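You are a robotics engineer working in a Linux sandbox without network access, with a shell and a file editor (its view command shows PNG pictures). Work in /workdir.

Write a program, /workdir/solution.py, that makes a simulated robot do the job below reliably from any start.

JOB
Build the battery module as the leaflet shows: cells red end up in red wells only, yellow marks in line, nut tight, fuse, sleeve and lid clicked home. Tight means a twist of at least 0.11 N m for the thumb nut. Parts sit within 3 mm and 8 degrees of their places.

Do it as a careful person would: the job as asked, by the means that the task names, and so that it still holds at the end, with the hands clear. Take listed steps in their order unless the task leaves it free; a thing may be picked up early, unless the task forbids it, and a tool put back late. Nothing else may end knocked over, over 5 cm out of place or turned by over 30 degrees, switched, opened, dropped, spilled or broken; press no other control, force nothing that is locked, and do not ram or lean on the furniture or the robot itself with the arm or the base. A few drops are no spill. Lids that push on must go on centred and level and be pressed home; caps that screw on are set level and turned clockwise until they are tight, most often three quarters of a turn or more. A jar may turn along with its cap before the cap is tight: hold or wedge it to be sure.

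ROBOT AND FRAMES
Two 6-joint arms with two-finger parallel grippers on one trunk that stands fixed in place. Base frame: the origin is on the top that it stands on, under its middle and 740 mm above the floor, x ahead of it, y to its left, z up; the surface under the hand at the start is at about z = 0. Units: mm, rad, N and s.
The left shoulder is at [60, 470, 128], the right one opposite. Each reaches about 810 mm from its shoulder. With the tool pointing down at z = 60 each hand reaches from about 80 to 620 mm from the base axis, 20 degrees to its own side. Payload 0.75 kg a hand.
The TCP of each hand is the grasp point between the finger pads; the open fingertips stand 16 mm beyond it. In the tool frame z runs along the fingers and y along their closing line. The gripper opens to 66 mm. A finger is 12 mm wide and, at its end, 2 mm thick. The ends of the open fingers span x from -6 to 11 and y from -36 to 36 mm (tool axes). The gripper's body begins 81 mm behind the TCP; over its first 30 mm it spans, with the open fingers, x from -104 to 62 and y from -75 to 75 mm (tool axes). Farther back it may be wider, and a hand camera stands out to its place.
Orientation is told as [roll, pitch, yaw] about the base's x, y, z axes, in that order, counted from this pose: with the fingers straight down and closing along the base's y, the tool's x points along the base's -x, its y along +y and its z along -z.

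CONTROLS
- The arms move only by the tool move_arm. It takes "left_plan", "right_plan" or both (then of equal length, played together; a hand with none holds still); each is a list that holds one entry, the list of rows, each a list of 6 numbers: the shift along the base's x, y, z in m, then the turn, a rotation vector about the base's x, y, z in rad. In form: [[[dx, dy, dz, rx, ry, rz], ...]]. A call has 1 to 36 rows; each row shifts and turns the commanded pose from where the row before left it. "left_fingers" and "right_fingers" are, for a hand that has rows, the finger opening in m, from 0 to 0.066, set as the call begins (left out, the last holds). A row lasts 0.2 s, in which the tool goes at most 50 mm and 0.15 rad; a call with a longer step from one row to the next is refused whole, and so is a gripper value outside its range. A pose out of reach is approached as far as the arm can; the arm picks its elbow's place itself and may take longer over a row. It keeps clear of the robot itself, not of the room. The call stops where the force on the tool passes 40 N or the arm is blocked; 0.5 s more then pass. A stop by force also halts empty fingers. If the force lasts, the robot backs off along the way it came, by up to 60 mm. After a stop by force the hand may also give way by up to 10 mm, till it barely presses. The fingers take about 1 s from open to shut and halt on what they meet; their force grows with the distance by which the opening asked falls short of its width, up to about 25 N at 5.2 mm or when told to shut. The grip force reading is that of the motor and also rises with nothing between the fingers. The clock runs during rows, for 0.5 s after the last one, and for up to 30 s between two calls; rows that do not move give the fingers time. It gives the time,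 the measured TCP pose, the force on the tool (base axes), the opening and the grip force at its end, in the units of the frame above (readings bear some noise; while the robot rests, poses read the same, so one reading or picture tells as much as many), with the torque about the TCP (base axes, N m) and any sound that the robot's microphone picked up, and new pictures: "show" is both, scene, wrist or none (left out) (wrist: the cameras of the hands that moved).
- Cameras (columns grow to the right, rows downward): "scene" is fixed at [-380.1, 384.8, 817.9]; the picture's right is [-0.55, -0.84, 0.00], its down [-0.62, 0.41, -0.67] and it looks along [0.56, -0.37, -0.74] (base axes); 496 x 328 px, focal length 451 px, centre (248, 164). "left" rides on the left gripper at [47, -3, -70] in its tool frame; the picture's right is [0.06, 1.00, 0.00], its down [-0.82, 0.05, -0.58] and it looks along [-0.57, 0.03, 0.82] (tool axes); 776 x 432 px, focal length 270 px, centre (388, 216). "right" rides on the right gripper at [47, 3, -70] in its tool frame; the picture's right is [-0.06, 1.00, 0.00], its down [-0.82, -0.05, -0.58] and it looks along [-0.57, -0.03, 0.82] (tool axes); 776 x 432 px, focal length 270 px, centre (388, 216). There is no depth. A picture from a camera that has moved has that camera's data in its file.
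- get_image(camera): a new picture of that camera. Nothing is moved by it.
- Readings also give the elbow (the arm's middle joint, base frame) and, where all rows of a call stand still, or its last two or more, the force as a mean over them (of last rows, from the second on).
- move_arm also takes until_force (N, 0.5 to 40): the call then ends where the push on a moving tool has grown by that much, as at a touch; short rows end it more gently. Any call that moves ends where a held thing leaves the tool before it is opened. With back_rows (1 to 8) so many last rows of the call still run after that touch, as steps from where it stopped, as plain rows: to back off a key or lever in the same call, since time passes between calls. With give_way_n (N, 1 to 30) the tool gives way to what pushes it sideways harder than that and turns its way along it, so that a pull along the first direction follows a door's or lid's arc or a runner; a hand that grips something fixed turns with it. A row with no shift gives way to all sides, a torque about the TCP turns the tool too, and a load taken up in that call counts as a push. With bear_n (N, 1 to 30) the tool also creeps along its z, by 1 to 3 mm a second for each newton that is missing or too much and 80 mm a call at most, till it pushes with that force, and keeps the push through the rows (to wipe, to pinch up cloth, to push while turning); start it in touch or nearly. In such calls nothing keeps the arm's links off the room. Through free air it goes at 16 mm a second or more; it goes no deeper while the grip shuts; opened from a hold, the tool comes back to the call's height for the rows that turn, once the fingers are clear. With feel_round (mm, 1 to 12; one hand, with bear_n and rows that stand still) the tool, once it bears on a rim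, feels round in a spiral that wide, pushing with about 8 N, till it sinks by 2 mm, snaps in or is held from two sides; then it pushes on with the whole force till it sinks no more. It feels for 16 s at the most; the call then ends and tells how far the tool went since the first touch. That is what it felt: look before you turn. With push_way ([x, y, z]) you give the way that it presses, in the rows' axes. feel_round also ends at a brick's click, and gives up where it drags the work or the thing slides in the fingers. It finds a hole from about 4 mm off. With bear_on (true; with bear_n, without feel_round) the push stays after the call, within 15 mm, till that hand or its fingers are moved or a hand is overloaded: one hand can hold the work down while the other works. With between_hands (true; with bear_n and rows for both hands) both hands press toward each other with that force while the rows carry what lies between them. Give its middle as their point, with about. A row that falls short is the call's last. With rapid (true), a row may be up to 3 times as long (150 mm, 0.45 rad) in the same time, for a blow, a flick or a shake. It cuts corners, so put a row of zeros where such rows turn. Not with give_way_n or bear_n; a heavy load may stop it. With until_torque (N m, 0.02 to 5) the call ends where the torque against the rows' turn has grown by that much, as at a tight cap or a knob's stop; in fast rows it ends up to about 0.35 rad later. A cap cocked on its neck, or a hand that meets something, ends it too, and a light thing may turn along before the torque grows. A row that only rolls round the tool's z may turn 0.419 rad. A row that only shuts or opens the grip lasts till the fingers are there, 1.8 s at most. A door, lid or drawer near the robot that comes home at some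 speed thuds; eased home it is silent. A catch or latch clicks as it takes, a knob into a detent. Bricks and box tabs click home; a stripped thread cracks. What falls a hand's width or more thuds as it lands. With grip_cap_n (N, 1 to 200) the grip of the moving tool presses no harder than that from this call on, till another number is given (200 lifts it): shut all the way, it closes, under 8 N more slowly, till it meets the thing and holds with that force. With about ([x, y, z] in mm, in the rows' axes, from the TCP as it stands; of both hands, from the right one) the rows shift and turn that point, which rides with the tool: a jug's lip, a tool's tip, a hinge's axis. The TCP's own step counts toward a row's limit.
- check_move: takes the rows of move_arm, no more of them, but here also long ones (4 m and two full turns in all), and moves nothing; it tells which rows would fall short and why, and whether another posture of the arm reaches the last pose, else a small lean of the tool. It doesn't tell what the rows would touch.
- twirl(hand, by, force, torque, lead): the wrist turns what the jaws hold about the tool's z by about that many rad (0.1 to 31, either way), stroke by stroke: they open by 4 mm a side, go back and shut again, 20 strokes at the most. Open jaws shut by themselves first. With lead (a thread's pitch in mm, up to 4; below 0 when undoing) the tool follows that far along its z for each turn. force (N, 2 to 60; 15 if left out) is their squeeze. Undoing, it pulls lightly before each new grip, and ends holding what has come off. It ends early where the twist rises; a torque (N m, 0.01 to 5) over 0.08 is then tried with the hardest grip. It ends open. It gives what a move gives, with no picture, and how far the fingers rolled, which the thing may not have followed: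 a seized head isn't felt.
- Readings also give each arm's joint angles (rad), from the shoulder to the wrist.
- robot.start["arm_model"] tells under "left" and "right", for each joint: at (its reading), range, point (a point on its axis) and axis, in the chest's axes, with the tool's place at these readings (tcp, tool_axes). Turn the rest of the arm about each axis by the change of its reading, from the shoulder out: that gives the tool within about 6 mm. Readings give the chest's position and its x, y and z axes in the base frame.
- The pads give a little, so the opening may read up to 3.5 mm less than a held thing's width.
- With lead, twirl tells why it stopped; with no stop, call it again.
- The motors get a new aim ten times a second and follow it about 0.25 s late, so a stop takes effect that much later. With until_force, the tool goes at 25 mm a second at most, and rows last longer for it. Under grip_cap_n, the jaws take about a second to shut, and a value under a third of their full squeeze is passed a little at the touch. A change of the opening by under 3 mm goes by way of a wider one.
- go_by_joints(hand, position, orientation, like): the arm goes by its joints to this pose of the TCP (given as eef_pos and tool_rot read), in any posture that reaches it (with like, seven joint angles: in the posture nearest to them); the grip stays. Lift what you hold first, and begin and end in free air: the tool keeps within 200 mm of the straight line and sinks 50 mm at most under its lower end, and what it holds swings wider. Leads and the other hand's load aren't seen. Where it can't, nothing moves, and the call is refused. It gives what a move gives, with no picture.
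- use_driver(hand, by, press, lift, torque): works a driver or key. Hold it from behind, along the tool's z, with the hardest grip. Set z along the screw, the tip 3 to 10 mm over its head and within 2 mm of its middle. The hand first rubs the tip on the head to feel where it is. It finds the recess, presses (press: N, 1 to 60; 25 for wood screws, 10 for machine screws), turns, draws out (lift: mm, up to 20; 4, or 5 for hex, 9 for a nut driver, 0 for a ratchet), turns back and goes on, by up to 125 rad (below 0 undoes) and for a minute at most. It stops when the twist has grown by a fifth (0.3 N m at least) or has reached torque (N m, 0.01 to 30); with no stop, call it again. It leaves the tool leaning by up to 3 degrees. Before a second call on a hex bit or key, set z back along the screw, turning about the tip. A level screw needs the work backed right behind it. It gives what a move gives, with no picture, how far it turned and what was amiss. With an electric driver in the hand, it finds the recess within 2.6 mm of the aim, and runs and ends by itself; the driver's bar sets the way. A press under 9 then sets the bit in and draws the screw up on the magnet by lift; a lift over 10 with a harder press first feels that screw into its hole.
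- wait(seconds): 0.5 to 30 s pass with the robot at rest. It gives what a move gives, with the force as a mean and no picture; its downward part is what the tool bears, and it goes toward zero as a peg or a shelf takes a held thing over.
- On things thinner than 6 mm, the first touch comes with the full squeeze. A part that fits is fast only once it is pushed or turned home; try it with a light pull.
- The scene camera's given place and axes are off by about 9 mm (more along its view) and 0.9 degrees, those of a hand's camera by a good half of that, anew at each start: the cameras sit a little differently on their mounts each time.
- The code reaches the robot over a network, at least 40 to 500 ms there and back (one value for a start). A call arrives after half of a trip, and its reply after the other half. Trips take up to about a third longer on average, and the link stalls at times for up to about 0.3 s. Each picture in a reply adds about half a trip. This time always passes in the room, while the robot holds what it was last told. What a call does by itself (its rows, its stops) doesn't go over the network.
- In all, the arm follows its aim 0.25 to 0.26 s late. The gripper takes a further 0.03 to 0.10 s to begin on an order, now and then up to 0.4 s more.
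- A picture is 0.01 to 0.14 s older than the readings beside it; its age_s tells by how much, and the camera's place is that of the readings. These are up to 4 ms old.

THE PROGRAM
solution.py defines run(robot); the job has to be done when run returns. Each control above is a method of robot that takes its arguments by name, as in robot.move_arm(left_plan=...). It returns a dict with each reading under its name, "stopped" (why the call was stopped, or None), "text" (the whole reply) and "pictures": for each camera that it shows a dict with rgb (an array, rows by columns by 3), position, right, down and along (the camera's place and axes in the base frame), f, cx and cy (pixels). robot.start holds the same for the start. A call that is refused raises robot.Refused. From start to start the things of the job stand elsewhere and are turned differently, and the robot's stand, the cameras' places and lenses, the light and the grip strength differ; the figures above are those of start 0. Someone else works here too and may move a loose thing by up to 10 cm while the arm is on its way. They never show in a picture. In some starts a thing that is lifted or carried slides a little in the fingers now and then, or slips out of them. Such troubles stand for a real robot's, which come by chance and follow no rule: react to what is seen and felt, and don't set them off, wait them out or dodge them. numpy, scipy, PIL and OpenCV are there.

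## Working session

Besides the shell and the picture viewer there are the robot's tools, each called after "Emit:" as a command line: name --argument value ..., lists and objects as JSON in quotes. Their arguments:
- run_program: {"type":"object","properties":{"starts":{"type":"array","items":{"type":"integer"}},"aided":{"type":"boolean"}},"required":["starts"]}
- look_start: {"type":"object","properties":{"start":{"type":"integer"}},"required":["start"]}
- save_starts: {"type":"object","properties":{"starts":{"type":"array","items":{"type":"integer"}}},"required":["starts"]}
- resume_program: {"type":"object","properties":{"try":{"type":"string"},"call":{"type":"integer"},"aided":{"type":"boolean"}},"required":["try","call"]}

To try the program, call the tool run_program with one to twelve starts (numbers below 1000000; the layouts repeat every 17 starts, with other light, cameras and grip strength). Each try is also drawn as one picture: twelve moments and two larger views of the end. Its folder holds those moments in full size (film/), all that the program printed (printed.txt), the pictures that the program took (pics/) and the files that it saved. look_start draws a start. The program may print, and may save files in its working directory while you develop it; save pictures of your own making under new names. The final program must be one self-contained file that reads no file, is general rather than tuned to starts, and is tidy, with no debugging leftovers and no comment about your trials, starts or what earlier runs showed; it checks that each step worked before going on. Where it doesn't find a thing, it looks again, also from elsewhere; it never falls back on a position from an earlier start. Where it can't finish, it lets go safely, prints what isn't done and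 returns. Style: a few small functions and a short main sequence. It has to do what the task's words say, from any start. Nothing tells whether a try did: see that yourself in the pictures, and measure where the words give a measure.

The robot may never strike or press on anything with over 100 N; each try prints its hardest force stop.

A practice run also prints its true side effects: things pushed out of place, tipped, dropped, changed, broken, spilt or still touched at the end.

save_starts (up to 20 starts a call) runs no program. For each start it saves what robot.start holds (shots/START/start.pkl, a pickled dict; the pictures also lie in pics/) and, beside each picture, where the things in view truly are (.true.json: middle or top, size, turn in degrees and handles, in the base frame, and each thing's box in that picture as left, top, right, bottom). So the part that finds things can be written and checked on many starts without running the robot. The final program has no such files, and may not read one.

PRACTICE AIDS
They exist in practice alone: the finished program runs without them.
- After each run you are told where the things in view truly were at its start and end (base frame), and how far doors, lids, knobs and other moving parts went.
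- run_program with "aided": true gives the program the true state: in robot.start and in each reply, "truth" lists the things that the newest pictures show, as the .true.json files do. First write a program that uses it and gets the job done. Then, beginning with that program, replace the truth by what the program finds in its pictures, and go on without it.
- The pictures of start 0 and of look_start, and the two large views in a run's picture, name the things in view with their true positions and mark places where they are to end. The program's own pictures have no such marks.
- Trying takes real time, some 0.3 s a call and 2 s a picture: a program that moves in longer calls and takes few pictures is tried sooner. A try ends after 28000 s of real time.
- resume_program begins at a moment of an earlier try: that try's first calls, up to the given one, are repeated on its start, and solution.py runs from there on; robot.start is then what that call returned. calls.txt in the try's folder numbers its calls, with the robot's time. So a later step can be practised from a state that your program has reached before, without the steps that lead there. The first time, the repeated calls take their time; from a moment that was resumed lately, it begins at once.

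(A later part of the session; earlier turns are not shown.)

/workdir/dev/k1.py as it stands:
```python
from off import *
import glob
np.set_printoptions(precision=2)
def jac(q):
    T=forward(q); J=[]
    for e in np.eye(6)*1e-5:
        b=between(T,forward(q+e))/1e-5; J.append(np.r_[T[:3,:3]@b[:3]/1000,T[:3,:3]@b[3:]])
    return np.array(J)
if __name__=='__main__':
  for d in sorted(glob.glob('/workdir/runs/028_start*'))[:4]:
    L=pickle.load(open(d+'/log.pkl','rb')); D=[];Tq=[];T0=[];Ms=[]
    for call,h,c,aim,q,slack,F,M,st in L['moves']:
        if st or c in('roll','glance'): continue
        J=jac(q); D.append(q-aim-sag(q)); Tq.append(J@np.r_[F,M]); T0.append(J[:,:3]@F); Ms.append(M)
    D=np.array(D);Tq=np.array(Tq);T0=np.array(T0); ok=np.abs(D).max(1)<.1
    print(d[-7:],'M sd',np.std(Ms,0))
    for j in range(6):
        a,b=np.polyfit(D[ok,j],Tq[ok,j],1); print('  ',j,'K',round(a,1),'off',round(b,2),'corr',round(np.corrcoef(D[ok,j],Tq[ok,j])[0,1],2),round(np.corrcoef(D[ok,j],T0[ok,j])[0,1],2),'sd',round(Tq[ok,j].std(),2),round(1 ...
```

```bash
cd /workdir && cat src/90_building*
```

```text
# ---------------------------------------------------------------- building

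IN_VIEW = np.array([1.5, 1.5, 1, 6, 6, 8])
IN_MODULE = np.array([1.5, 1.5, 0.15, 2, 2, 30])
# offsets to try at a mouth: along x and y, and a turn
SEARCH = [(0, 0, 0)] * 2 + [(radius * np.cos(2.4 * k), radius * np.sin(2.4 * k), 0.025 * radius * np.sin(1.7 * k))
                            for k, radius in enumerate(np.linspace(0.5, 1.5, 8))]
PRESS, STROKE, TIGHT = 24, 2.3, 0.17


def observer(bench, arm, step):
    return bench.other(arm) if step.kind is SLEEVE else arm


def sight_module(bench, view, host=None, spread=IN_MODULE):
    """Finds the jig in the view, and then the host on it; what is built on them moves along."""
    for part in filter(None, (bench.built[0], host)):
        before = part.pose
        if part.kind is JIG:
            part.pose = bench.jig
        sight(bench, view, part, IN_VIEW if part.kind is JIG else spread)
        for rider in bench.built[bench.built.index(part) + 1:]:
            rider.pose = part.pose @ inv(before) @ rider.pose


def watch(bench, arm):
    """Brings the arm's camera to where it sees the whole module from the side, with the sleeve's label."""
    cost, toward = effort(bench, bench.room(), arm, 66), heading((bench.jig - arm.shoulder)[:, 3])
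    poses = [shift(*bench.jig[:2, 3]) @ turn_z(toward + aside * arm.side) @ shift(-distance, 0, 190) @ pointing(0, lean)
             for aside in (0.2, 0.4, 0, 0.6, -0.3) for distance in (215, 190) for lean in (0.95, 0.8)]
    travel(bench, arm, min(poses, key=lambda pose: cost(pose) + 5 * -pose[2, 2] + 3 * (pose[0, 2] < 0.1)), opening=66)


def take_aim(bench, arm, step, spread=IN_MODULE):
    """Looks at the held part and its place; gives the tool's point at which the part's lower end is there."""
    host, view = bench.host(step), observer(bench, arm, step).look()
    if not sight_load(bench, arm, view):
        raise Trouble(f'the {step.kind.name} is not seen in the fingers')
    sight_module(bench, view, host, spread)
    lower_end = 2 * step.kind.middle * UP * (step.place[2, 2] < 0)
    return arm.tool[:3, 3] + carry(host.pose @ step.place, lower_end) - carry(arm.load.pose, lower_end)


def above(bench, arm, step, height, turn=0.0):
    """The tool's pose that has the held part so high above the mouth of its place."""
    return shift(z=step.entry + height) @ bench.host(step).pose @ step.place @ turn_z(turn) @ inv(arm.held)


def line_up(bench, arm, step, offset, turn):
    """Brings the held part square above the mouth of its place; gives the tool's point at the seat."""
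    height = max((arm.tool - above(bench, arm, step, 0))[2, 3] - 4, 17)
    for _ in range(3):
        goal = above(bench, arm, step, height, turn)
        if arm.tool[:, 2] @ goal[:, 2] < np.cos(0.35):
            raise Trouble(f'the {step.kind.name} has swung round in the fingers')
        arm.follow(arm.line(arm.tool, goal, 5))
        seat = take_aim(bench, arm, step)
        if norm(between(arm.tool, above(bench, arm, step, height, turn))[3:]) < 0.035:
            break
    glide(arm, seat + offset + (step.entry + 6) * UP, 2.5 + height / 10)
    return take_aim(bench, arm, step, IN_MODULE / 4) + offset


def press(arm):
    """Pushes down till a part clicks, without levering at the module, and takes the push off again."""
    clicks, force = arm.clicks, 0
    while arm.clicks == clicks and force < PRESS:
        arm.bear(2)
        force += 2
    arm.bear(-force)


def press_lid(arm, lid):
    """Presses the lid home with shut fingertips, since a held lid would jerk the sleeve off its catch; tells if it clicked."""
    clicks = arm.clicks
    arm.grip(0)
    bar = carry(lid.pose, 15 * UP) - arm.tool[:3, :3] @ [3, 0, TIP]
    glide(arm, bar + 10 * UP, 8)
    glide(arm, bar + 2 * UP, 2.5)
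    if arm.clicks == clicks:
        press(arm)
    arm.steer(40 * UP, pace=8)
    return arm.clicks > clicks


def lower(arm, step, seat, stop):
    """Lowers the held part to stop mm above its seat, or presses it till it clicks; tells whether it got there."""
    def level():
        return arm.tool[2, 3] - seat[2]

    clicks = arm.clicks
    glide(arm, seat + (step.entry - 4) * UP, 2.5, force=TOUCH + 4 * step.clicks)
    if level() < step.entry - 1.5 and arm.clicks == clicks:
        if step.kind is BOARD:
            glide(arm, seat + 3 * UP)
            if level() > 5:
                arm.wiggle(0.09)
        if step.clicks:
            glide(arm, seat + 2 * UP, 2.5, 0.5)
            if arm.clicks == clicks:
                press(arm)
        else:
            glide(arm, seat + stop * UP, *((7, 0.5) if step.kind is SLEEVE else (5, 0)), TOUCH + 4)
    return arm.clicks > clicks if step.clicks else level() < min(max(stop, 0) + 3.8, step.entry - 1.5)


def insert(bench, arm, step, stop=-4.0):
    """Brings the held part into its place; where it catches, it is raised and tried a little to the side."""
    for x, y, turn in SEARCH:
        offset = np.array([x, y, 0]) * (2 if step.kind.middle > 30 else 1)
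        if lower(arm, step, line_up(bench, arm, step, offset, turn), stop):
            return
        arm.push((8 + arm.upthrust / 2) * UP)
    raise Trouble(f'the {step.kind.name} does not go home')


def is_tight(arm, friction):
    """Bears down on the nut, turns on in small steps and tells whether the twist rises well above what is asked."""
    glide(arm, arm.tool[:3, 3] - 3 * UP, 2, 0, TOUCH - 2)
    twists = []
    while len(twists) < 10 and arm.q[5] < 2.75:
        twists.append(arm.roll(inverse(arm.aim)[5] + 0.05) - friction)
        if sum(twists[-3:]) > 3 * TIGHT:
            return True
    return False


def wind_back(arm, point):
    """Takes a new hold on the nut with the tool at the point; gives the friction of the wrist as it turns back."""
    arm.grip(36)
    arm.steer(14 * UP, pace=7)
    friction = -arm.roll(-STROKE)
    if arm.tool[2, 2] > -np.cos(0.025):
        arm.anchor()
        arm.follow(arm.line(arm.tool, shift(*point + 14 * UP) @ pointing(heading(-arm.tool[:, 0])), 5))
    glide(arm, point, 5)
    arm.grip(0)
    return friction


def tighten(arm, point):
    """Screws the held nut down in strokes, lets go of it and tells whether it is tight."""
    frictions, tight = [], False
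    ease(arm, 7)
    for _ in range(14):
        arm.roll(STROKE, until_torque=0.1)
        if arm.opening < 15:
            break
        tight = bool(frictions) and arm.q[5] < STROKE - 0.1 and is_tight(arm, np.mean(frictions))
        if tight:
            arm.roll(arm.q[5] - 0.14)
            break
        frictions.append(wind_back(arm, point))
    let_go(arm)
    return tight


def bring_in(bench, arm, step):
    lift(bench, arm)
    travel(bench, arm, above(bench, arm, step, approach(step) - step.entry))
    if step.kind is SLEEVE:
        watch(bench, bench.other(arm))
        take_aim(bench, arm, SLEEVE_OVER_STACK)
        insert(bench, arm, SLEEVE_OVER_STACK, 36)
    take_aim(bench, arm, step)
    hand = carry(above(bench, arm, step, -step.entry), hand_points(arm.opening + 7))
    drop = bench.room(arm.load).overlap(hand, HAND_MARGINS) if step.kind is CELL else 0
    insert(bench, arm, step, drop if drop > 0 else 3 if step.kind is LID else -4)


def build_in(bench, plan):
    """Brings the held part to its place, fastens it and makes sure that it stays there."""
    arm, part, host = plan.arm, plan.part, bench.host(plan.step)
    step = plan.step._replace(place=inv(host.pose) @ plan.goal)
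    if part.kind is not NUT or not part.covers(plan.goal[:3, 3]):
        bring_in(bench, arm, step)
    if part.kind is NUT:
        done = tighten(arm, carry(host.pose @ step.place, (TIP + 7) * UP))
        part.pose = host.pose @ step.place @ shift(z=-THREAD)
    else:
        let_go(arm)
        view = observer(bench, arm, step).look()
        sight_module(bench, view)
        part.pose = host.pose @ step.place
        done = press_lid(arm, part) if part.kind is LID else step.clicks or shows(bench, view, part) > -0.05
    bench.loose.remove(part)
    if not done:
        raise Trouble(f'the {part.kind.name} does not stay at its place')
    bench.built.append(part)


def carry_out(bench, plan):
    with bench.attempting(plan.part.pose @ plan.grip.pose, plan.goal @ plan.grip.pose):
        take_hold(bench, plan)
        if plan.step:
            build_in(bench, plan)
        else:
            lift(bench, plan.arm)
            put_down(bench, plan.arm, plan.goal)


def do_step(bench, step):
    count, last = len(bench.built), None
    for attempt in range(12):
        try:
            free_hands(bench)
            if bench.missing(step.kind) > 0:
                look_again(bench, step, attempt)
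            if len(bench.built) == count:
                carry_out(bench, choose(bench, step))
        except Trouble as trouble:
            last = trouble
        if len(bench.built) > count:
            return
    raise last or Trouble(f'the {step.kind.name} cannot be brought to its place')


def run(robot):
    bench = Bench(robot)
    try:
        survey(bench, find_bearings(bench))
        for step in STEPS:
            do_step(bench, step)
    except Trouble as trouble:
        left = [step.kind.name for step in STEPS[max(len(bench.built) - 2, 0):]]
        print(f'Not built in: {", ".join(left)} ({trouble}).')
    for arm in bench.arms:
        with contextlib.suppress(Trouble):
            free_hands(bench)
            park(bench, arm)
```

```bash
cd /workdir && cat src/80_handling* && cat tmp/exp.py && cat tmp/resume.py | cut -c1-200 | head -60
```

```text
# ---------------------------------------------------------------- handling

# how far off a pose may be, in mm and mrad
ON_TABLE = np.array([6, 6, 3, 20, 20, 150])
PROPPED_UP = np.array([6, 6, 6, 150, 150, 150])
IN_HAND = np.array([2, 2, 2, 60, 60, 100])
SLIDING = np.array([6, 0, 11, 0, 200, 0])
SWINGING = np.array([6, 0, 11, 0, 1100, 0])
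ANY_TURN = np.array([0, 0, 0, 0, 0, 1600])
TOUCH, SHOWN = 7.5, 0.35


def travel(bench, arm, goal, **options):
    """Brings the tool to the goal, clear of all things."""
    nearest, leeway_near = arm.tool_at(arm.joints_near(goal)), [7, 7, 7, 0.05, 0.05, 0.05]
    if norm(between(goal, nearest) / leeway_near) > 7:
        raise Trouble('a pose is out of reach')
    body = hand_points(max(arm.opening, options.get('opening', 0)))
    if arm.load:
        body = np.vstack([body, carry(arm.held, edges_of(arm.load.kind.shape, 1e3 * UP)[0][::4])])
    arm.follow(bench.room(arm.load).route(arm, goal, body), **options)
    if arm.upthrust > 2 * TOUCH:
        raise Trouble('the hand has met something')
    if norm(between(arm.tool, nearest) / leeway_near) > 1:
        arm.anchor()
        arm.follow(arm.line(arm.tool, goal))


def park(bench, arm):
    if arm.tool[1, 3] * arm.side < 400 or arm.tool[2, 3] < 220:
        travel(bench, arm, arm.home)


def glide(arm, point, pace=3.0, steering=0.75, force=TOUCH):
    """Goes down to the point, keeping above it, till the tool is there, is borne or a part clicks."""
    clicks = arm.clicks
    for _ in range(80):
        miss = point - arm.tool[:3, 3]
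        if miss[2] > -0.7 or arm.upthrust > force or arm.clicks > clicks:
            break
        step = np.r_[steering * np.clip(miss[:2], -4, 4), max(miss[2], -pace)]
        arm.steer(step) if steering else arm.push(step)


def sight(bench, view, part, spread, moves=None, screens=()):
    """Corrects the part's pose by a picture, and tells which share of its edges the picture shows."""
    if moves is None:
        turning = not part.spins and part.kind is not SLEEVE
        moves = scatter(shift(*part.middle), 2 * spread * [1, 1, 0, 0, 0, turning], 600)
    others = bench.near(part) + list(screens)
    fit = seek_shape(view, part.kind.shape, part.pose, leeway(part.kind, part.pose, spread), moves, others)
    if fit.share > SHOWN:
        part.pose = fit.pose
    return fit.share


def shows(bench, view, part):
    """How plainly the view shows the part just there, and no higher; below zero where it speaks against that."""
    others = bench.near(part)
    return min(view.favours(part.solids, others), 0.15 - view.favours(placed(part.solids, shift(z=10)), others + part.solids))


def sight_load(bench, arm, view):
    """Finds how the part sits in the fingers, in which it may have slid, and tells whether it is seen.

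    Only the other arm can see the sleeve.
    """
    part, screens = arm.load, placed(fingers(arm.opening), arm.tool)
    if arm.opening < 1.2:
        raise Trouble(f'the {part.kind.name} has slipped out')
    part.pose, size = arm.tool @ arm.held, min(part.kind.middle / 15, 1)
    if part.kind is SLEEVE and view.arm is arm:
        return False
    for reach in (SLIDING, SWINGING):
        slides = shift(z=-6 * size) @ scatter(arm.tool @ shift(z=10), reach * np.repeat([size, 1], 3), 3000)
        share = sight(bench, view, part, IN_HAND, slides, screens)
        if share > SHOWN:
            break
    if part.kind is SLEEVE:
        turn_to_label([view], part)
        sight(bench, view, part, IN_HAND, slides[:3], screens)
    arm.held = inv(arm.tool) @ part.pose
    return share > SHOWN - 0.07


def recognise(bench, arm, part):
    """Makes sure by a close look that the part is there and the right way round; else forgets it."""
    view, spread = arm.look(), PROPPED_UP if part.kind is BOARD or 0.1 < abs(part.pose[2, 2]) < 0.99 else ON_TABLE
    share = sight(bench, view, part, spread, screens=part.holder)
    if part.kind is LID:
        share = sight(bench, view, part, spread, scatter(part.pose, ANY_TURN, 90))
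    twin = Part(part.kind, part.pose @ (overturned(70) if part.kind is CELL else turn_z(np.pi)))
    bench.loose.remove(part)
    if part.kind.name in (CELL.name, PLATE.name) and sight(bench, view, twin, spread / 3, screens=part.holder) > max(share, 0.5):
        bench.loose.append(twin)
        raise Trouble(f'the {part.kind.name} is the other way round')
    if share < part.kind.proof:
        bench.loose += find_parts(bench, [view], part.kind, False)
        raise Trouble(f'the {part.kind.name} is not where it was')
    bench.loose.append(part)


def take_hold(bench, plan):
    arm, grip, part = plan.arm, plan.grip, plan.part
    park(bench, bench.other(arm))
    travel(bench, arm, shift(z=45) @ part.pose @ grip.pose, opening=max(grip.opening, 50))
    recognise(bench, arm, part)
    if crowding(bench.room(part), part.pose @ grip.pose, grip.opening - 4, 12) == np.inf:
        raise Trouble(f'the {part.kind.name} is too close to something')
    arm.follow(arm.line(arm.tool, shift(z=22) @ part.pose @ grip.pose, 10), opening=grip.opening)
    sight(bench, arm.look(), part, ON_TABLE / 2, screens=part.holder)
    overlap = bench.room(part).overlap(carry(part.pose @ grip.pose, hand_points(grip.opening)), HAND_MARGINS)
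    glide(arm, (part.pose @ grip.pose)[:3, 3] + np.clip(overlap, 0, part.kind.middle / 7) * UP, 8)
    arm.grip(0)
    if abs(arm.opening + 1.2 - grip.width) > (1.6 if part.kind is SLEEVE and arm.opening < 2 else 4):
        arm.grip(grip.opening)
        raise Trouble(f'the {part.kind.name} is not in the fingers')
    unsquared = [1, 0, 1, 0, 1, part.kind is PLATE]
    arm.load, arm.held = part, inv(nudge(grip.pose, between(part.pose @ grip.pose, arm.tool) * unsquared))


def lift(bench, arm):
    arm.steer(25 * UP)
    sight_load(bench, arm, arm.look())


def ease(arm, force):
    """Lessens the tool's push on what bears it to that force."""
    for _ in range(20):
        if arm.upthrust > force:
            arm.push(max(2, arm.upthrust / 3.5) * UP)


def let_go(arm):
    """Takes the push off the held part, opens the fingers and draws them up."""
    ease(arm, 5)
    arm.load.pose, arm.load = arm.tool @ arm.held, None
    arm.grip(arm.opening + 7.5)
    arm.steer(25 * UP, pace=8)
    arm.push(25 * UP, 15, opening=66)


def put_down(bench, arm, rest):
    travel(bench, arm, shift(z=35) @ rest @ inv(arm.held))
    sight_load(bench, arm, arm.look())
    arm.follow(arm.line(arm.tool, shift(z=12) @ rest @ inv(arm.held), 6))
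    glide(arm, (rest @ inv(arm.held))[:3, 3] - 8 * UP, 2.5, 0.5)
    let_go(arm)


def free_hands(bench):
    """Puts down what the hands still hold after a trouble, and forgets what they have lost."""
    for arm in bench.arms:
        if arm.load:
            arm.grip(0)
        if arm.load and arm.opening < 1.2:
            bench.loose.remove(arm.load)
            arm.load = None
        if arm.load:
            lift(bench, arm)
            room = bench.room(arm.load)
            cost = effort(bench, room, arm, arm.opening + 7.5)
            poses = [rest @ turn for lying in (False, True) for rest in rests(bench, room, arm.load, lying)
                     for turn in arm.load.kind.turns if not lying or len(arm.load.kind.postures) > 1]
            rest = min(poses, key=lambda pose: cost(pose @ inv(arm.held)) + 5 * (abs(pose[2, 2]) < 0.5))
            with bench.attempting(rest @ inv(arm.held)):
                park(bench, bench.other(arm))
                put_down(bench, arm, rest)
def tr(arm, text):
    r = arm.robot.get_image(camera='scene'); say(text, [(t['centre'], t['yaw'], t['tilt'], t['foot_top_z']) for t in r['truth'] if t['name'] in ('module sleeve', 'module lid')], r.get('heard'))
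def force(arm, f): arm.send([forward(inverse(arm.aim) + np.array(f) @ arm.levers / STIFFNESS)] * 2)
_press_lid = press_lid
def press_lid(arm, lid):
    if FIRST: _press_lid(arm, lid); tr(arm, 'snapped')
    frame = lid.pose @ inv(arm.held); frame[:3, 3] = carry(lid.pose, 2.3 * UP)
    pose = frame @ shift(y=-4) @ turn_x(0.1) @ shift(-3, 23.5, -TIP)
    arm.follow(arm.line(arm.tool, shift(z=28) @ pose, 10), opening=60)
    glide(arm, pose[:3, 3] + 2 * UP, 5)
    for cap in CAPS:
        c = arm.clicks
        arm.grip(0, grip_cap_n=cap); arm.grip(0); say('cap', cap, arm.opening, arm.reply[arm.hand + '_gripper_force'], round(arm.tool[2, 3] - pose[2, 3], 1))
        for k in range(N):
            if arm.clicks == c: arm.bear(2)
            else: break
        else: k += 1
        say('bore', 2 * k, round(arm.upthrust, 1), round(arm.tool[2, 3] - pose[2, 3], 1))
        if k: arm.bear(-k); arm.bear(-k)
        if arm.clicks > c: break
    tr(arm, 'pressed')
    arm.grip(58, grip_cap_n=200); arm.steer(40 * UP, pace=8); tr(arm, 'end')
    return True
STEP_BUDGET = 150; FIRST = 1; CAPS = (4, 8, 14, 25); N = 7

import base64, zlib
SAVED = pickle.loads(zlib.decompress(base64.b64decode(b'eJzsvXdYk2m3L2yXKr0oSAlNEAFROpLQE7qhC4gRECkC0hEEHROkCiEo0kQUkQ6CSBOCwQI2HDoIOEEsIN2hKO3cTxIUZ5w5s8+e7zrnu/bLH7y5n9V+q94reR1ybstlrj0bN0A/Z5P36CPw
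def bench_init(self, robot):
    s = SAVED[min(SAVED, key=lambda c: abs(c - robot.start['clock']))]
    start = dict(robot.wait(seconds=0.5)); start['pictures'] = {h: dict(position=[0, 0, 0], right=[1, 0, 0], down=[0, 1, 0], along=[0, 0, 1]) for h in ('left', 'right')}
    robot.start = start; BENCH.append(self); _bench(self, robot); kinds = {k.name: k for k in globals().values() if isinstance(k, Kind)}
    for a, t in zip(self.arms, s['arms']): a.aim, a.slack, a.given_mount = t['aim'], t['slack'], t['given_mount']; a.assume(t['errors'])
    self.table, self.fixed, self.bare = np.float32(cv2.imdecode(s['table'], -1)), np.float32(cv2.imdecode(s['fixed'], -1)), cv2.imdecode(s['bare'], -1)
    self.jig, self.failed = s['jig'], s['failed']; self.loose, self.built = ([Part(kinds[n], p) for n, p in s[k]] for k in ('loose', 'built'))
Bench.__init__ = bench_init
def find_bearings(bench): return None
_survey2, _do2, COUNT = survey, do_step, [0]
def survey(bench, views, lost=None):
    if views: _survey2(bench, views, lost)
def do_step(bench, step):
    COUNT[0] += 1
    if COUNT[0] > len(bench.built) - 2 and COUNT[0] <= LAST + 1: _do2(bench, step)
LAST = 14
```

```bash
cd /workdir && cat src/25_shapes* src/50_parts*
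```

```text
# ---------------------------------------------------------------- shapes of the things

def label_strip(paint, low, high):
    return [Block(paint, low, high, [(-43.4 * np.cos(angle), -43.4 * np.sin(angle)) for angle in half])
            for half in (np.linspace(-0.7, 0, 4), np.linspace(0, 0.7, 4))]


def fingers(opening):
    finger = Block('finger', -60, 12.8, [(-27, 7.6), (26.5, 7.6), (23.4, 37.3), (-27, 37.3)], (0, opening / 2),
                   [(-0.5, 0), (9.6, 0), (9.4, 1.8), (-0.5, 1.8)])
    return [finger] + placed([finger], np.diag([1.0, -1, 1, 1]))


WELLS = [(0.0, 0.0, 'red')] + [(24.7 * np.cos(angle), 24.7 * np.sin(angle), paint)
                               for paint, first in (('red', np.pi / 6), ('white', np.pi / 2))
                               for angle in first + around(3)]
PINS = [(-22, 0), (22, 0)]
SOCKET, THREAD = -27, 6
BOARD_OUTLINE = [(27.5, 26), (10, 37), (-10, 37), (-27.5, 26), (-27.5, -26), (-10, -37), (10, -37), (27.5, -26)]
CHIPS = [(-19, 14, 8, 6), (-8, 24, 6, 8), (8, 24, 10, 10), (19, 14, 8, 6), (-19, -14, 4, 8), (19, -14, 4, 8)]

JIG_SHAPE = [Block('grey steel', 0, 8, oblong(120, 130)), Block('blue', 8, 17.8, oblong(8.1, 23.8), (48, 0)),
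             *[Block('blue', 8, 17.8, oblong(23.8, 8.1), (0, y)) for y in (-48, 48)],
             *[Block('blue', 8, 17.8, oblong(10.1, 8.2), (-49, y)) for y in (-9.7, 9.7)]]
FOOT_SHAPE = [Rod('black', 8, 26, 43), Rod('black', 26, 32.5, 39), Block('yellow', 8, 24, oblong(8.2, 10.2), (-47, 0)),
              *[Rod(paint, 29, 53, 12.5, (x, y), bore=10.95) for x, y, paint in WELLS]]
CELL_SHAPE = [Rod('teal', 0.8, 68.7, 10.68), Rod('red teal', 60.4, 68.8, 10.7), Rod('teal red', 68, 69.9, 9.7),
              Rod('steel', 69, 70, 4.2), Rod('teal steel', 0, 2, 8.9)]
PLATE_SHAPE = [Rod('white', 10, 14, 38.3), Rod('white', 14, 30, 7), Rod('steel', 30, 50, 2.8),
               Block('yellow', 14, 14.2, oblong(6.8, 11.8), (-33.4, 0)),
               *[Rod('brass', 14, 41, 2.3, pin) for pin in PINS],
               *[Block('grey', 14, 14.2, oblong(32, 10), (0, y)) for y in (-20, 20)]]
PILLAR_SHAPE = [Rod('brass', 0, 16, 5.95)]
BOARD_SHAPE = [Block('black', 0, 6.4, BOARD_OUTLINE), Block('green', 6.4, 8, BOARD_OUTLINE),
               *[Block('black', 8, 8.5, oblong(length, width), (x, y)) for x, y, length, width in CHIPS],
               *[Rod('dark', 7, 8.01, 3.05, hole) for hole in PINS + [(0, 0)]],
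               *[Block('white', 8, 15, oblong(2.5, 17.6), (x, SOCKET)) for x in (-8.55, 8.55)],
               *[Block('white', 8, 15, oblong(19.6, 2.5), (0, SOCKET + y)) for y in (-7.55, 7.55)]]
NUT_SHAPE = [Rod('brass', 0, 8.5, 6.9), Rod('black', 8.5, 20, 12.35), Rod('dark', -0.01, 20.01, 3.1)]
FUSE_SHAPE = [Block('pink', 0, 24, oblong(13.7, 11.75)), Block('white', 23, 24.05, oblong(11.4, 9.35))]
SLEEVE_SHAPE = [Rod('black', 0, 136.2, 43.2, bore=40), Rod('dark', 0, 0.1, 40),
                *label_strip('white', 54.8, 95.6), *label_strip('blue', 95.6, 106.1)]
LID_SHAPE = [Rod('slate', 0, 7, 38.4), Rod('slate', 7, 9, 43), Rod('slate', 9, 15, 41.1),
             Block('slate bar', 14, 15.05, oblong(8, 67))]


# ---------------------------------------------------------------- the parts and the leaflet's steps

Grip = collections.namedtuple('Grip', 'pose width opening')
# proof: the share of its edges that a picture has to show before a part is believed to be there
Kind = collections.namedtuple('Kind', 'name shape paint proof middle radius postures turns grips')
Step = collections.namedtuple('Step', 'kind host place entry clicks')


class Part:
    def __init__(self, kind, pose):
        self.kind, self.pose = kind, pose

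    @property
    def solids(self):
        return placed(self.kind.shape, self.pose)

    @property
    def middle(self):
        return carry(self.pose, self.kind.middle * UP)

    @property
    def spins(self):
        """Whether a turn about the upright leaves it the same."""
        return len(self.kind.turns) > 4 and abs(self.pose[2, 2]) > 0.9

    @property
    def holder(self):
        """A screen for the end of a standing cell that may be in a socket of the cell board."""
        return [Rod('finger', -9, 24, 45, self.middle[:2])] if self.kind is CELL and self.spins else []

    def covers(self, point):
        x, y, z = carry(inv(self.pose), point)
        return np.hypot(x, y) < self.kind.radius + 3 and abs(z - self.kind.middle) < self.kind.middle + 3


def solids_near(parts, point):
    """The solids of those parts that may hide the point or stand behind it."""
    return [solid for part in parts if norm((part.middle - point)[:2]) < 70 + 2 * part.kind.radius
            for solid in part.solids]


def overturned(height):
    return shift(z=height) @ turn_x(np.pi)


def turns(count, height=None):
    """The poses in which a part is the same as before: turned and, with its height given, overturned."""
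    return [turn_z(angle) @ end for angle in around(count) for end in ends(height)]


def ends(height):
    return [np.eye(4)] + ([overturned(height)] if height else [])


def grips(point, depth, width, spare, yaws, leans, height=None):
    """Holds on a point of a part, with the fingertips so deep beyond it; yaws and leans in degrees."""
    return [Grip(end @ shift(*point) @ pointing(*np.radians(angles)) @ shift(z=depth - TIP), width, width + spare)
            for angles in itertools.product(yaws, leans) for end in ends(height)]


def tilted(tilts, rolls=(0,)):
    return [turn_z(yaw) @ turn_y(np.radians(tilt)) @ turn_z(np.radians(roll))
            for yaw, tilt, roll in itertools.product(around(12), tilts, rolls)]


# ways in which a part may rest, each with the mrad by which it may be tilted further
UPRIGHT, EITHER_END, TURNED = ([np.eye(4)], 15), (ends(1), 15), (tilted([0]), 15)
LYING, PROPPED, ASLANT = (tilted([90]), 15), (tilted([0]), 250), (tilted([25, 65, 115, 155]), 250)

ANY_YAW, LEANS, ANY_LEAN = range(0, 360, 15), (0, 15, -15, 30, -30, 45), (0, 15, -15, 30, -30, 45, -45, 60, -60, 85, -85)
JIG = Kind('jig', JIG_SHAPE, 'steel', 0.4, 14, 50, [], turns(1), [])
FOOT = Kind('foot', FOOT_SHAPE, 'red', 0.4, 20, 43, [], turns(1), [])
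CELL = Kind('cell', CELL_SHAPE, 'teal', 0.4, 35, 11, [EITHER_END, LYING], turns(24),
            grips((0, 0, 62), 8, 21, 16, ANY_YAW, ANY_LEAN, 70))
PLATE = Kind('link plate', PLATE_SHAPE, 'white', 0.5, 12, 38, [TURNED], turns(1), grips((0, 0, 25), 7, 14, 14, (0, 180), LEANS))
PILLAR = Kind('pillar', PILLAR_SHAPE, 'brass', 0.6, 8, 6, [UPRIGHT, LYING], turns(24, 16),
              grips((0, 0, 11), 6, 12, 14, ANY_YAW, ANY_LEAN, 16))
BOARD = Kind('control board', BOARD_SHAPE, 'green', 0.3, 8, 32, [PROPPED], turns(1), grips((0, 0, 5), 4, 55, 11, (90, 270), LEANS))
NUT = Kind('thumb nut', NUT_SHAPE, 'black', 0.65, 13, 12, [UPRIGHT, (tilted([75, 180]), 100)], turns(24),
           grips((0, 0, 14), 4, 25, 14, ANY_YAW, ANY_LEAN + (135, -135)))
FUSE = Kind('fuse', FUSE_SHAPE, 'pink', 0.5, 12, 7, [TURNED, (tilted([90], (0, 90)), 15)], turns(2),
            grips((0, 0, 19), 7, 12, 16, (0, 180), ANY_LEAN) + grips((0, 0, 19), 7, 14, 14, (90, 270), ANY_LEAN))
SLEEVE = Kind('sleeve', SLEEVE_SHAPE, 'black', 0.4, 67, 43, [TURNED, LYING], turns(1),
              [grip._replace(pose=turn @ grip.pose) for turn in turns(24)
               for grip in grips((0, 41.5, 125), 10, 3, 16, (0, 180), LEANS)])
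LID = Kind('lid', LID_SHAPE, 'slate', 0.5, 9, 43, [TURNED], turns(2), grips((0, 0, 11), 5, 8, 14, (90, 270), LEANS[:4]))

STEPS = [*[Step(CELL, FOOT, shift(x, y, 25) @ (np.eye(4) if paint == 'red' else overturned(70)), 28, False)
           for x, y, paint in WELLS],
         Step(PLATE, FOOT, shift(z=85), 10, False),
         *[Step(PILLAR, PLATE, shift(*pin, 14), 27, False) for pin in PINS],
         Step(BOARD, PLATE, shift(z=30), 20, False),
         Step(NUT, BOARD, shift(z=8 + THREAD), 6, False),
         Step(FUSE, BOARD, shift(0, SOCKET, 8), 7, True),
         Step(SLEEVE, FOOT, shift(z=26), 7, True),
         Step(LID, SLEEVE, shift(z=128), 7, False)]
SLEEVE_OVER_STACK = Step(SLEEVE, PLATE, shift(z=-59), 97, False)
```

```bash
cd /workdir && ls runs | tail -24 | tr '\n' ' '; cat dev/ev.sh; for r in 033 034 035 036 037 038; do echo "== $r"; dev/ev.sh $r 170 | head -28; done
```

```text
028_start59 028_start60 028_start61 028_start62 028_start63 029_start55 030_start55 031_start55 032_start55 033_start55 034_start55 035_start55 036_start55 037_start58 038_start55 039_start55 040_start55 041_start55 042_start55 043_start55 044_start55 045_start55 046_start55 047_start55 #!/bin/bash
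grep -v ' fit ' /workdir/runs/$1_start*/notes.txt | awk '/heard/{print prev; print; next} !/^  [0-9]/{print} {prev=$0}' | cut -c1-${2:-150}
== 033
== step 14 lid 1
PLAN 1 1.0 0s right lid build [ 504. -249.   25.    1.  -15.   34.] [292.   1. 175.  -0. -15.  91.]
   level 3.2 offset [0 0] miss [ 0.5 -1. ] True
  48 r bear       [290.5   0.7 185.8  -0.2 -17.6  90.8] F [ 4.3  5.3 13.7] w 0.0  
  49 r bear       [290.3   0.4 185.1  -0.2 -17.5  90.8] F [ 5.5  9.2 18.8] w 0.0  {'heard': 'snap, pop'}
truth [([285.0, 0.0, 162.0], -90.0, 0, [154.0, 169.0])]
peak MB 179 cpu 5
== 034
first [([285.0, 0.0, 93.0], 0, [25.0, 160.0])] None
[{'name': 'link plate', 'centre': [286.0, -1.0, 110.0], 'size': [76.0, 76.0, 50.0], 'yaw': -90.0, 'tilt': 0, 'foot_top_z': [85.0, 135.0]}, {'name': 'control board', 'cent
held [([285.0, 0.0, 93.0], 0, [25.0, 160.0]), ([281.0, 0.0, 30.0], 0, [8.0, 53.0])] None
pressed [([282.0, -2.0, 94.0], 2, [24.0, 163.0]), ([280.0, -1.0, 32.0], 2, [7.0, 56.0])] None
raised [([283.0, -3.0, 94.0], 2, [25.0, 164.0]), ([280.0, -1.0, 32.0], 2, [7.0, 57.0])] None
  35 r bear       [248.7   5.8 139.1   0.3 -12.   80.8] F [ 1.4  1.3 -7.6] w 2.5  
  36 r bear       [249.2   6.6 142.    0.4 -12.2  80.3] F [ 2.8  6.6 -1.2] w 2.5  {'heard': 'pop'}
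pressed [([283.0, -3.0, 96.0], 3, [26.0, 166.0]), ([280.0, 0.0, 31.0], 0, [8.0, 53.0])] None
peak MB 169 cpu 3
== 035
held [([285.0, 0.0, 93.0], 0, [25.0, 160.0]), ([281.0, 0.0, 30.0], 0, [8.0, 53.0])] None
jerk 10
jerk 14
jerk 18
jerk 24
jerk 30
jerked [([284.0, 0.0, 93.0], 0, [25.0, 160.0]), ([280.0, 0.0, 31.0], 0, [8.0, 53.0])] None
pressed [([284.0, 0.0, 93.0], 0, [25.0, 160.0]), ([280.0, 0.0, 30.0], 0, [8.0, 53.0])] None
raised [([284.0, 0.0, 93.0], 0, [25.0, 160.0]), ([280.0, 0.0, 31.0], 0, [8.0, 53.0])] None
pressed [([284.0, -1.0, 93.0], 0, [25.0, 160.0]), ([280.0, 0.0, 31.0], 0, [8.0, 53.0])] None
raised [([284.0, -4.0, 94.0], 2, [25.0, 164.0]), ([280.0, -1.0, 32.0], 2, [8.0, 57.0])] None
pressed [([284.0, -2.0, 94.0], 2, [25.0, 162.0]), ([280.0, -1.0, 32.0], 1, [8.0, 55.0])] None
peak MB 169 cpu 3
== 036
== step 14 lid 1
PLAN 1 1.0 0s right lid build [ 504. -249.   25.    1.  -15.   34.] [292.   1. 175.  -0. -15.  91.]
   level 1.7 offset [0 0] miss [ 0.4 -0.7] True
  44 r bear       [291.3   0.1 185.1   0.6 -13.6  90.9] F [ 4.8 12.3 16.9] w 0.0  
  45 r bear       [291.   -0.9 184.4   0.7 -13.3  91. ] F [ 1.5  3.2 14.7] w 0.0  {'heard': 'snap, pop'}
truth [([285.0, 0.0, 162.0], -90.0, 0, [154.0, 169.0])]
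after [([284.0, -1.0, 94.0], -88.0, 0, [26.0, 161.0]), ([281.0, 0.0, 31.0], -90.0, 0, [8.0, 53.0])] None
again False [([284.0, -1.0, 93.0], -89.0, 0, [25.0, 160.0]), ([280.0, 0.0, 31.0], -90.0, 0, [8.0, 53.0])] None
raised [([284.0, 0.0, 128.0], -87.0, 0, [60.0, 196.0]), ([280.0, 0.0, 31.0], -90.0, 0, [8.0, 53.0])] None
pressed [([283.0, -2.0, 94.0], -87.0, 1, [25.0, 162.0]), ([280.0, 0.0, 30.0], -90.0, 0, [8.0, 53.0])] None
raised [([284.0, 1.0, 152.0], -87.0, 1, [84.0, 221.0]), ([280.0, 0.0, 31.0], -90.0, 0, [8.0, 53.0])] None
pressed [([283.0, -2.0, 93.0], -87.0, 1, [25.0, 162.0]), ([280.0, 0.0, 30.0], -90.0, 0, [8.0, 53.0])] None
raised [([284.0, 1.0, 188.0], -87.0, 1, [119.0, 256.0]), ([280.0, 0.0, 31.0], -90.0, 0, [8.0, 53.0])] None
pressed [([283.0, -2.0, 93.0], -88.0, 1, [25.0, 162.0]), ([280.0, 0.0, 30.0], -90.0, 0, [8.0, 53.0])] None
peak MB 178 cpu 5
== 037
== step 14 lid 1
PLAN 1 0.4 0s right lid build [ 457. -425.   22.    0.    0.   30.] [ 285. -100.  175.    0.   -0.   90.]
   level 1.8 offset [0 0] miss [ 0.4 -1.1] True
  46 r bear       [283.4 -99.4 183.5  -0.5  -0.1  90.3] F [ 1.4  3.5 15.3] w 0.0  
  47 r bear       [283.8 -99.6 182.6  -0.7  -0.   90.5] F [ 1.5  1.9 16.8] w 0.0  {'heard': 'snap'}
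truth [([284.0, -100.0, 162.0], -90.0, 0, [154.0, 169.0])]
after [([284.0, -100.0, 93.0], -90.0, 0, [25.0, 160.0]), ([284.0, -100.0, 161.0], -90.0, 0, [153.0, 168.0]), ([280.0, -100.0, 31.0], -90.0, 0, [8.0, 53.0])] None
  63 r do_step    [ 283.8 -102.2  176.    -0.1    0.3   90.7] F [ -6.   -8.9 -12.8] w 6.8  
  64 r do_step    [ 283.9 -102.3  177.6    0.     0.4   90.7] F [ -7.7 -10.9 -12.7] w 6.8  {'heard': 'pop'}
raised [([284.0, -100.0, 93.0], -90.0, 0, [25.0, 160.0]), ([283.0, -100.0, 167.0], -90.0, 1, [158.0, 175.0]), ([280.0, -100.0, 31.0], -90.0, 0, [8.0, 53.0])] None
end [([284.0, -100.0, 93.0], -90.0, 0, [25.0, 160.0]), ([284.0, -101.0, 162.0], -90.0, 0, [154.0, 169.0]), ([280.0, -100.0, 31.0], -90.0, 0, [8.0, 53.0])] None
peak MB 172 cpu 5
== 038
== step 14 lid 1
PLAN 1 1.0 0s right lid build [ 504. -249.   25.    1.  -15.   34.] [292.   1. 175.  -0. -15.  91.]
   level 3.0 offset [0 0] miss [ 0.5 -0.8] True
borne [([285.0, -1.0, 93.0], 0, [25.0, 160.0]), ([284.0, -1.0, 162.0], 0, [154.0, 170.0]), ([281.0, -1.0, 31.0], 0, [8.0, 53.0])] None
pushed [0, -1, 0] [([286.0, -6.0, 95.0], 4, [24.0, 166.0]), ([287.0, -11.0, 164.0], 4, [153.0, 175.0]), ([281.0, -1.0, 33.0], 4, [7.0, 59.0])] None
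pushed [0, 1, 0] [([285.0, 0.0, 93.0], 0, [25.0, 160.0]), ([286.0, -1.0, 162.0], 0, [154.0, 169.0]), ([281.0, 0.0, 31.0], 0, [8.0, 53.0])] None
pushed [-1, 0, 0] [([278.0, 2.0, 96.0], 5, [24.0, 168.0]), ([271.0, 5.0, 165.0], 6, [152.0, 178.0]), ([279.0, 0.0, 34.0], 5, [6.0, 61.0])] None
pushed [1, 0, 0] [([306.0, -10.0, 101.0], 17, [20.0, 182.0]), ([325.0, -19.0, 167.0], 17, [143.0, 191.0]), ([286.0, -3.0, 42.0], 17, [3.0, 81.0])] None
  96 r bear       [284.7  -3.7 172.9   2.2 -11.2  91.2] F [ 2.9  5.5 14.3] w 0.0  
  97 r bear       [284.3  -3.7 172.1   2.3 -11.3  91.2] F [ 1.5  6.7 16.8] w 0.0  {'heard': 'snap'}
pressed [([286.0, 0.0, 93.0], 0, [25.0, 160.0]), ([286.0, 0.0, 161.0], 0, [153.0, 168.0]), ([281.0, 0.0, 30.0], 0, [8.0, 53.0])] None
pressed [([286.0, 0.0, 93.0], 0, [25.0, 160.0]), ([286.0, 0.0, 161.0], 0, [153.0, 168.0]), ([281.0, 0.0, 30.0], 0, [8.0, 53.0])] None
  99 r press_lid  [284.8  -6.8 196.6   3.3  -8.4  91.4] F [ -8.2 -13.5  -5.8] w 0.0  {'heard': 'pop'}
end [([285.0, 0.0, 94.0], 0, [26.0, 161.0]), ([285.0, 0.0, 162.0], 0, [154.0, 169.0]), ([281.0, 0.0, 31.0], 0, [8.0, 53.0])] None
truth [([285.0, 0.0, 162.0], -89.0, 0, [154.0, 169.0])]
peak MB 178 cpu 5
```

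```bash
cd /workdir && for r in 040 042 044 045 046; do echo "== $r"; dev/ev.sh $r 150 | head -14; done; cat dev/k3.py; ls runs/044_start55
```

```text
== 040
== step 14 lid 1
PLAN 1 1.0 0s right lid build [ 504. -249.   25.    1.  -15.   34.] [292.   1. 175.  -0. -15.  91.]
   level 2.8 offset [0 0] miss [ 0.5 -0.9] True
  42 r bear       [291.1   0.2 185.4   0.7 -13.4  91.3] F [ 1.6  4.3 11.5] w 0.0  
  43 r bear       [290.8  -0.9 184.9   0.9 -13.1  91.3] F [ 1.7  3.9 13.6] w 0.0  {'heard': 'snap, pop'}
truth [([285.0, 0.0, 162.0], -89.0, 0, [154.0, 169.0])]
after [([285.0, -1.0, 94.0], -88.0, 0, [26.0, 161.0]), ([285.0, -1.0, 162.0], -89.0, 0, [154.0, 169.0]), ([281.0, 0.0, 31.0], -90.0, 0, [8.0, 53.0])] 
  73 l force      [296.   63.4  90.    0.3 -53.7 -89.5] F [-1.  33.5 12. ] w 0.0  
  74 r force      [289.7 -55.8  86.9   2.7 -51.2  88. ] F [  0.2 -28.8  -4.4] w 0.0  {'heard': 'snap'}
pressed [([286.0, -1.0, 93.0], -94.0, 0, [25.0, 160.0]), ([286.0, -1.0, 161.0], -95.0, 0, [153.0, 168.0]), ([281.0, -1.0, 31.0], -91.0, 0, [8.0, 53.0]
end [([285.0, 0.0, 93.0], -94.0, 0, [25.0, 160.0]), ([285.0, 0.0, 161.0], -95.0, 0, [153.0, 168.0]), ([281.0, 0.0, 31.0], -90.0, 0, [8.0, 53.0])] None
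peak MB 177 cpu 5
== 042
== step 14 lid 1
PLAN 1 1.0 0s right lid build [ 504. -249.   25.    1.  -15.   34.] [292.   1. 175.  -0. -15.  91.]
   level 2.5 offset [0 0] miss [-0.2 -0.1] True
  45 r bear       [292.2  -1.3 185.5   0.4 -14.   91. ] F [ 2.2  6.4 14.5] w 0.0  
  46 r bear       [291.9  -1.4 184.4   0.5 -13.9  91. ] F [ 4.2  7.5 16.9] w 0.0  {'heard': 'snap, pop'}
snapped [([284.0, -1.0, 93.0], -88.0, 1, [25.0, 161.0]), ([284.0, -2.0, 161.0], -89.0, 1, [153.0, 169.0]), ([281.0, -1.0, 30.0], -90.0, 0, [8.0, 53.0]
  57 l force      [298.8  61.4  69.5   0.1 -55.6 -94.3] F [-3.7 16.2  3.9] w 0.0  
  58 l force      [298.8  61.3  69.6   0.1 -55.6 -94.3] F [-2.9 17.9  4.3] w 0.0  {'heard': 'snap'}
pressed [([285.0, -2.0, 93.0], -89.0, 1, [25.0, 161.0]), ([284.0, -3.0, 161.0], -90.0, 1, [153.0, 169.0]), ([281.0, -1.0, 31.0], -91.0, 0, [8.0, 53.0]
pressed [([285.0, -2.0, 93.0], -89.0, 1, [25.0, 161.0]), ([284.0, -3.0, 161.0], -90.0, 1, [153.0, 169.0]), ([281.0, -1.0, 31.0], -91.0, 0, [8.0, 53.0]
  60 l press_lid  [283.6  73.9  67.9  -1.9 -55.9 -95.3] F [ 6.5 -6.3 -4.4] w 0.0  {'heard': 'pop'}
end [([284.0, -1.0, 93.0], -89.0, 0, [25.0, 160.0]), ([284.0, -1.0, 161.0], -90.0, 0, [153.0, 168.0]), ([280.0, 0.0, 31.0], -90.0, 0, [8.0, 53.0])] No
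truth [([285.0, 0.0, 162.0], -89.0, 0, [154.0, 169.0])]
peak MB 178 cpu 3
== 044
seated [([285.0, 0.0, 93.0], 0, [25.0, 160.0]), ([497.0, -252.0, 8.0], 0, [0.0, 15.0])] None
== step 14 lid 23
PLAN 23 1.0 0s right lid build [ 504. -249.   25.    1.  -15.   34.] [292.   1. 175.  -0. -15.  91.]
   level 3.4 offset [0 0] miss [ 0.4 -0.5] True
  67 r force      [290.4  -0.6 184.8   1.  -12.1  91.2] F [ 3.1  5.6 14.9] w 0.0  
  68 r force      [290.6  -0.3 184.2   0.9 -12.1  91.2] F [ 2.5  5.3 16.3] w 0.0  {'heard': 'snap'}
snapped [  0.2   1.6 -16.5] drift [-0.1 -0.2 -1.8] [([285.0, -1.0, 93.0], 0, [25.0, 160.0]), ([285.0, -1.0, 161.0], 0, [153.0, 168.0])] None
end [([284.0, 0.0, 93.0], 0, [25.0, 160.0]), ([284.0, 0.0, 161.0], 0, [153.0, 168.0])] None
truth [([285.0, -1.0, 162.0], -89.0, 0, [154.0, 169.0])]
peak MB 177 cpu 4
== 045
== step 14 lid 1
PLAN 1 1.0 0s right lid build [ 504. -249.   25.    1.  -15.   34.] [292.   1. 175.  -0. -15.  91.]
   level 2.8 offset [0 0] miss [ 0.8 -0.5] True
  45 r force      [291.1   0.7 185.5   0.2 -14.2  90.9] F [ 0.9  1.7 12. ] w 0.0  
  46 r force      [291.1   0.8 184.3   0.2 -14.1  90.9] F [-1.6 -5.9  8.2] w 0.0  {'heard': 'snap, pop'}
snapped [  0.9   2.6 -13.5] drift [-0.4 -0.6 -1.7] [([284.0, -1.0, 92.0], 0, [25.0, 160.0]), ([284.0, -1.0, 161.0], 0, [153.0, 168.0])] None
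end [([284.0, -1.0, 93.0], 0, [25.0, 160.0]), ([284.0, -1.0, 161.0], 0, [153.0, 168.0])] None
truth [([285.0, 0.0, 162.0], -89.0, 0, [154.0, 169.0])]
peak MB 172 cpu 3
== 046
seated [([285.0, 0.0, 93.0], 0, [25.0, 160.0]), ([497.0, -252.0, 8.0], 0, [0.0, 15.0])] None
== step 14 lid 23
PLAN 23 1.0 0s right lid build [ 504. -249.   25.    1.  -15.   34.] [292.   1. 175.  -0. -15.  91.]
   level 2.8 offset [0 0] miss [ 0.2 -1. ] True
  69 r force      [290.7  -1.5 184.8   1.9 -11.3  91.4] F [-3.8 -3.5  8.8] w 0.0  
  70 r force      [290.7  -1.3 184.3   1.9 -11.4  91.4] F [ 4.2  8.4 15.7] w 0.0  {'heard': 'snap, pop'}
snapped [  0.   0. -18.] drift [-1.3 -2.3 -1.5] [([284.0, -1.0, 93.0], 0, [25.0, 161.0]), ([284.0, -1.0, 161.0], 0, [153.0, 169.0])] None
end [([284.0, -1.0, 93.0], 0, [25.0, 160.0]), ([284.0, -1.0, 161.0], 0, [153.0, 168.0])] None
truth [([285.0, 0.0, 162.0], -89.0, 0, [154.0, 169.0])]
peak MB 179 cpu 4
from k1 import *
np.set_printoptions(precision=1)
L=pickle.load(open(f'/workdir/runs/{sys.argv[1]}/log.pkl','rb')); a,b=map(int,sys.argv[2:4]); q0=None
for call,h,c,aim,q,slack,F,M,st in L['moves']:
    if a<=call<=b:
        if q0 is None: q0=q
        print(call,c[:5],'z %.1f'%(forward(q)[2,3]+128),'dq',1000*(q-q0),'D',1000*(q-aim-sag(q)),'F',np.array(F),'M',np.array(M)*10)
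calls.txt
film
film.png
log.pkl
notes.txt
pics
printed.txt
solution.py
```

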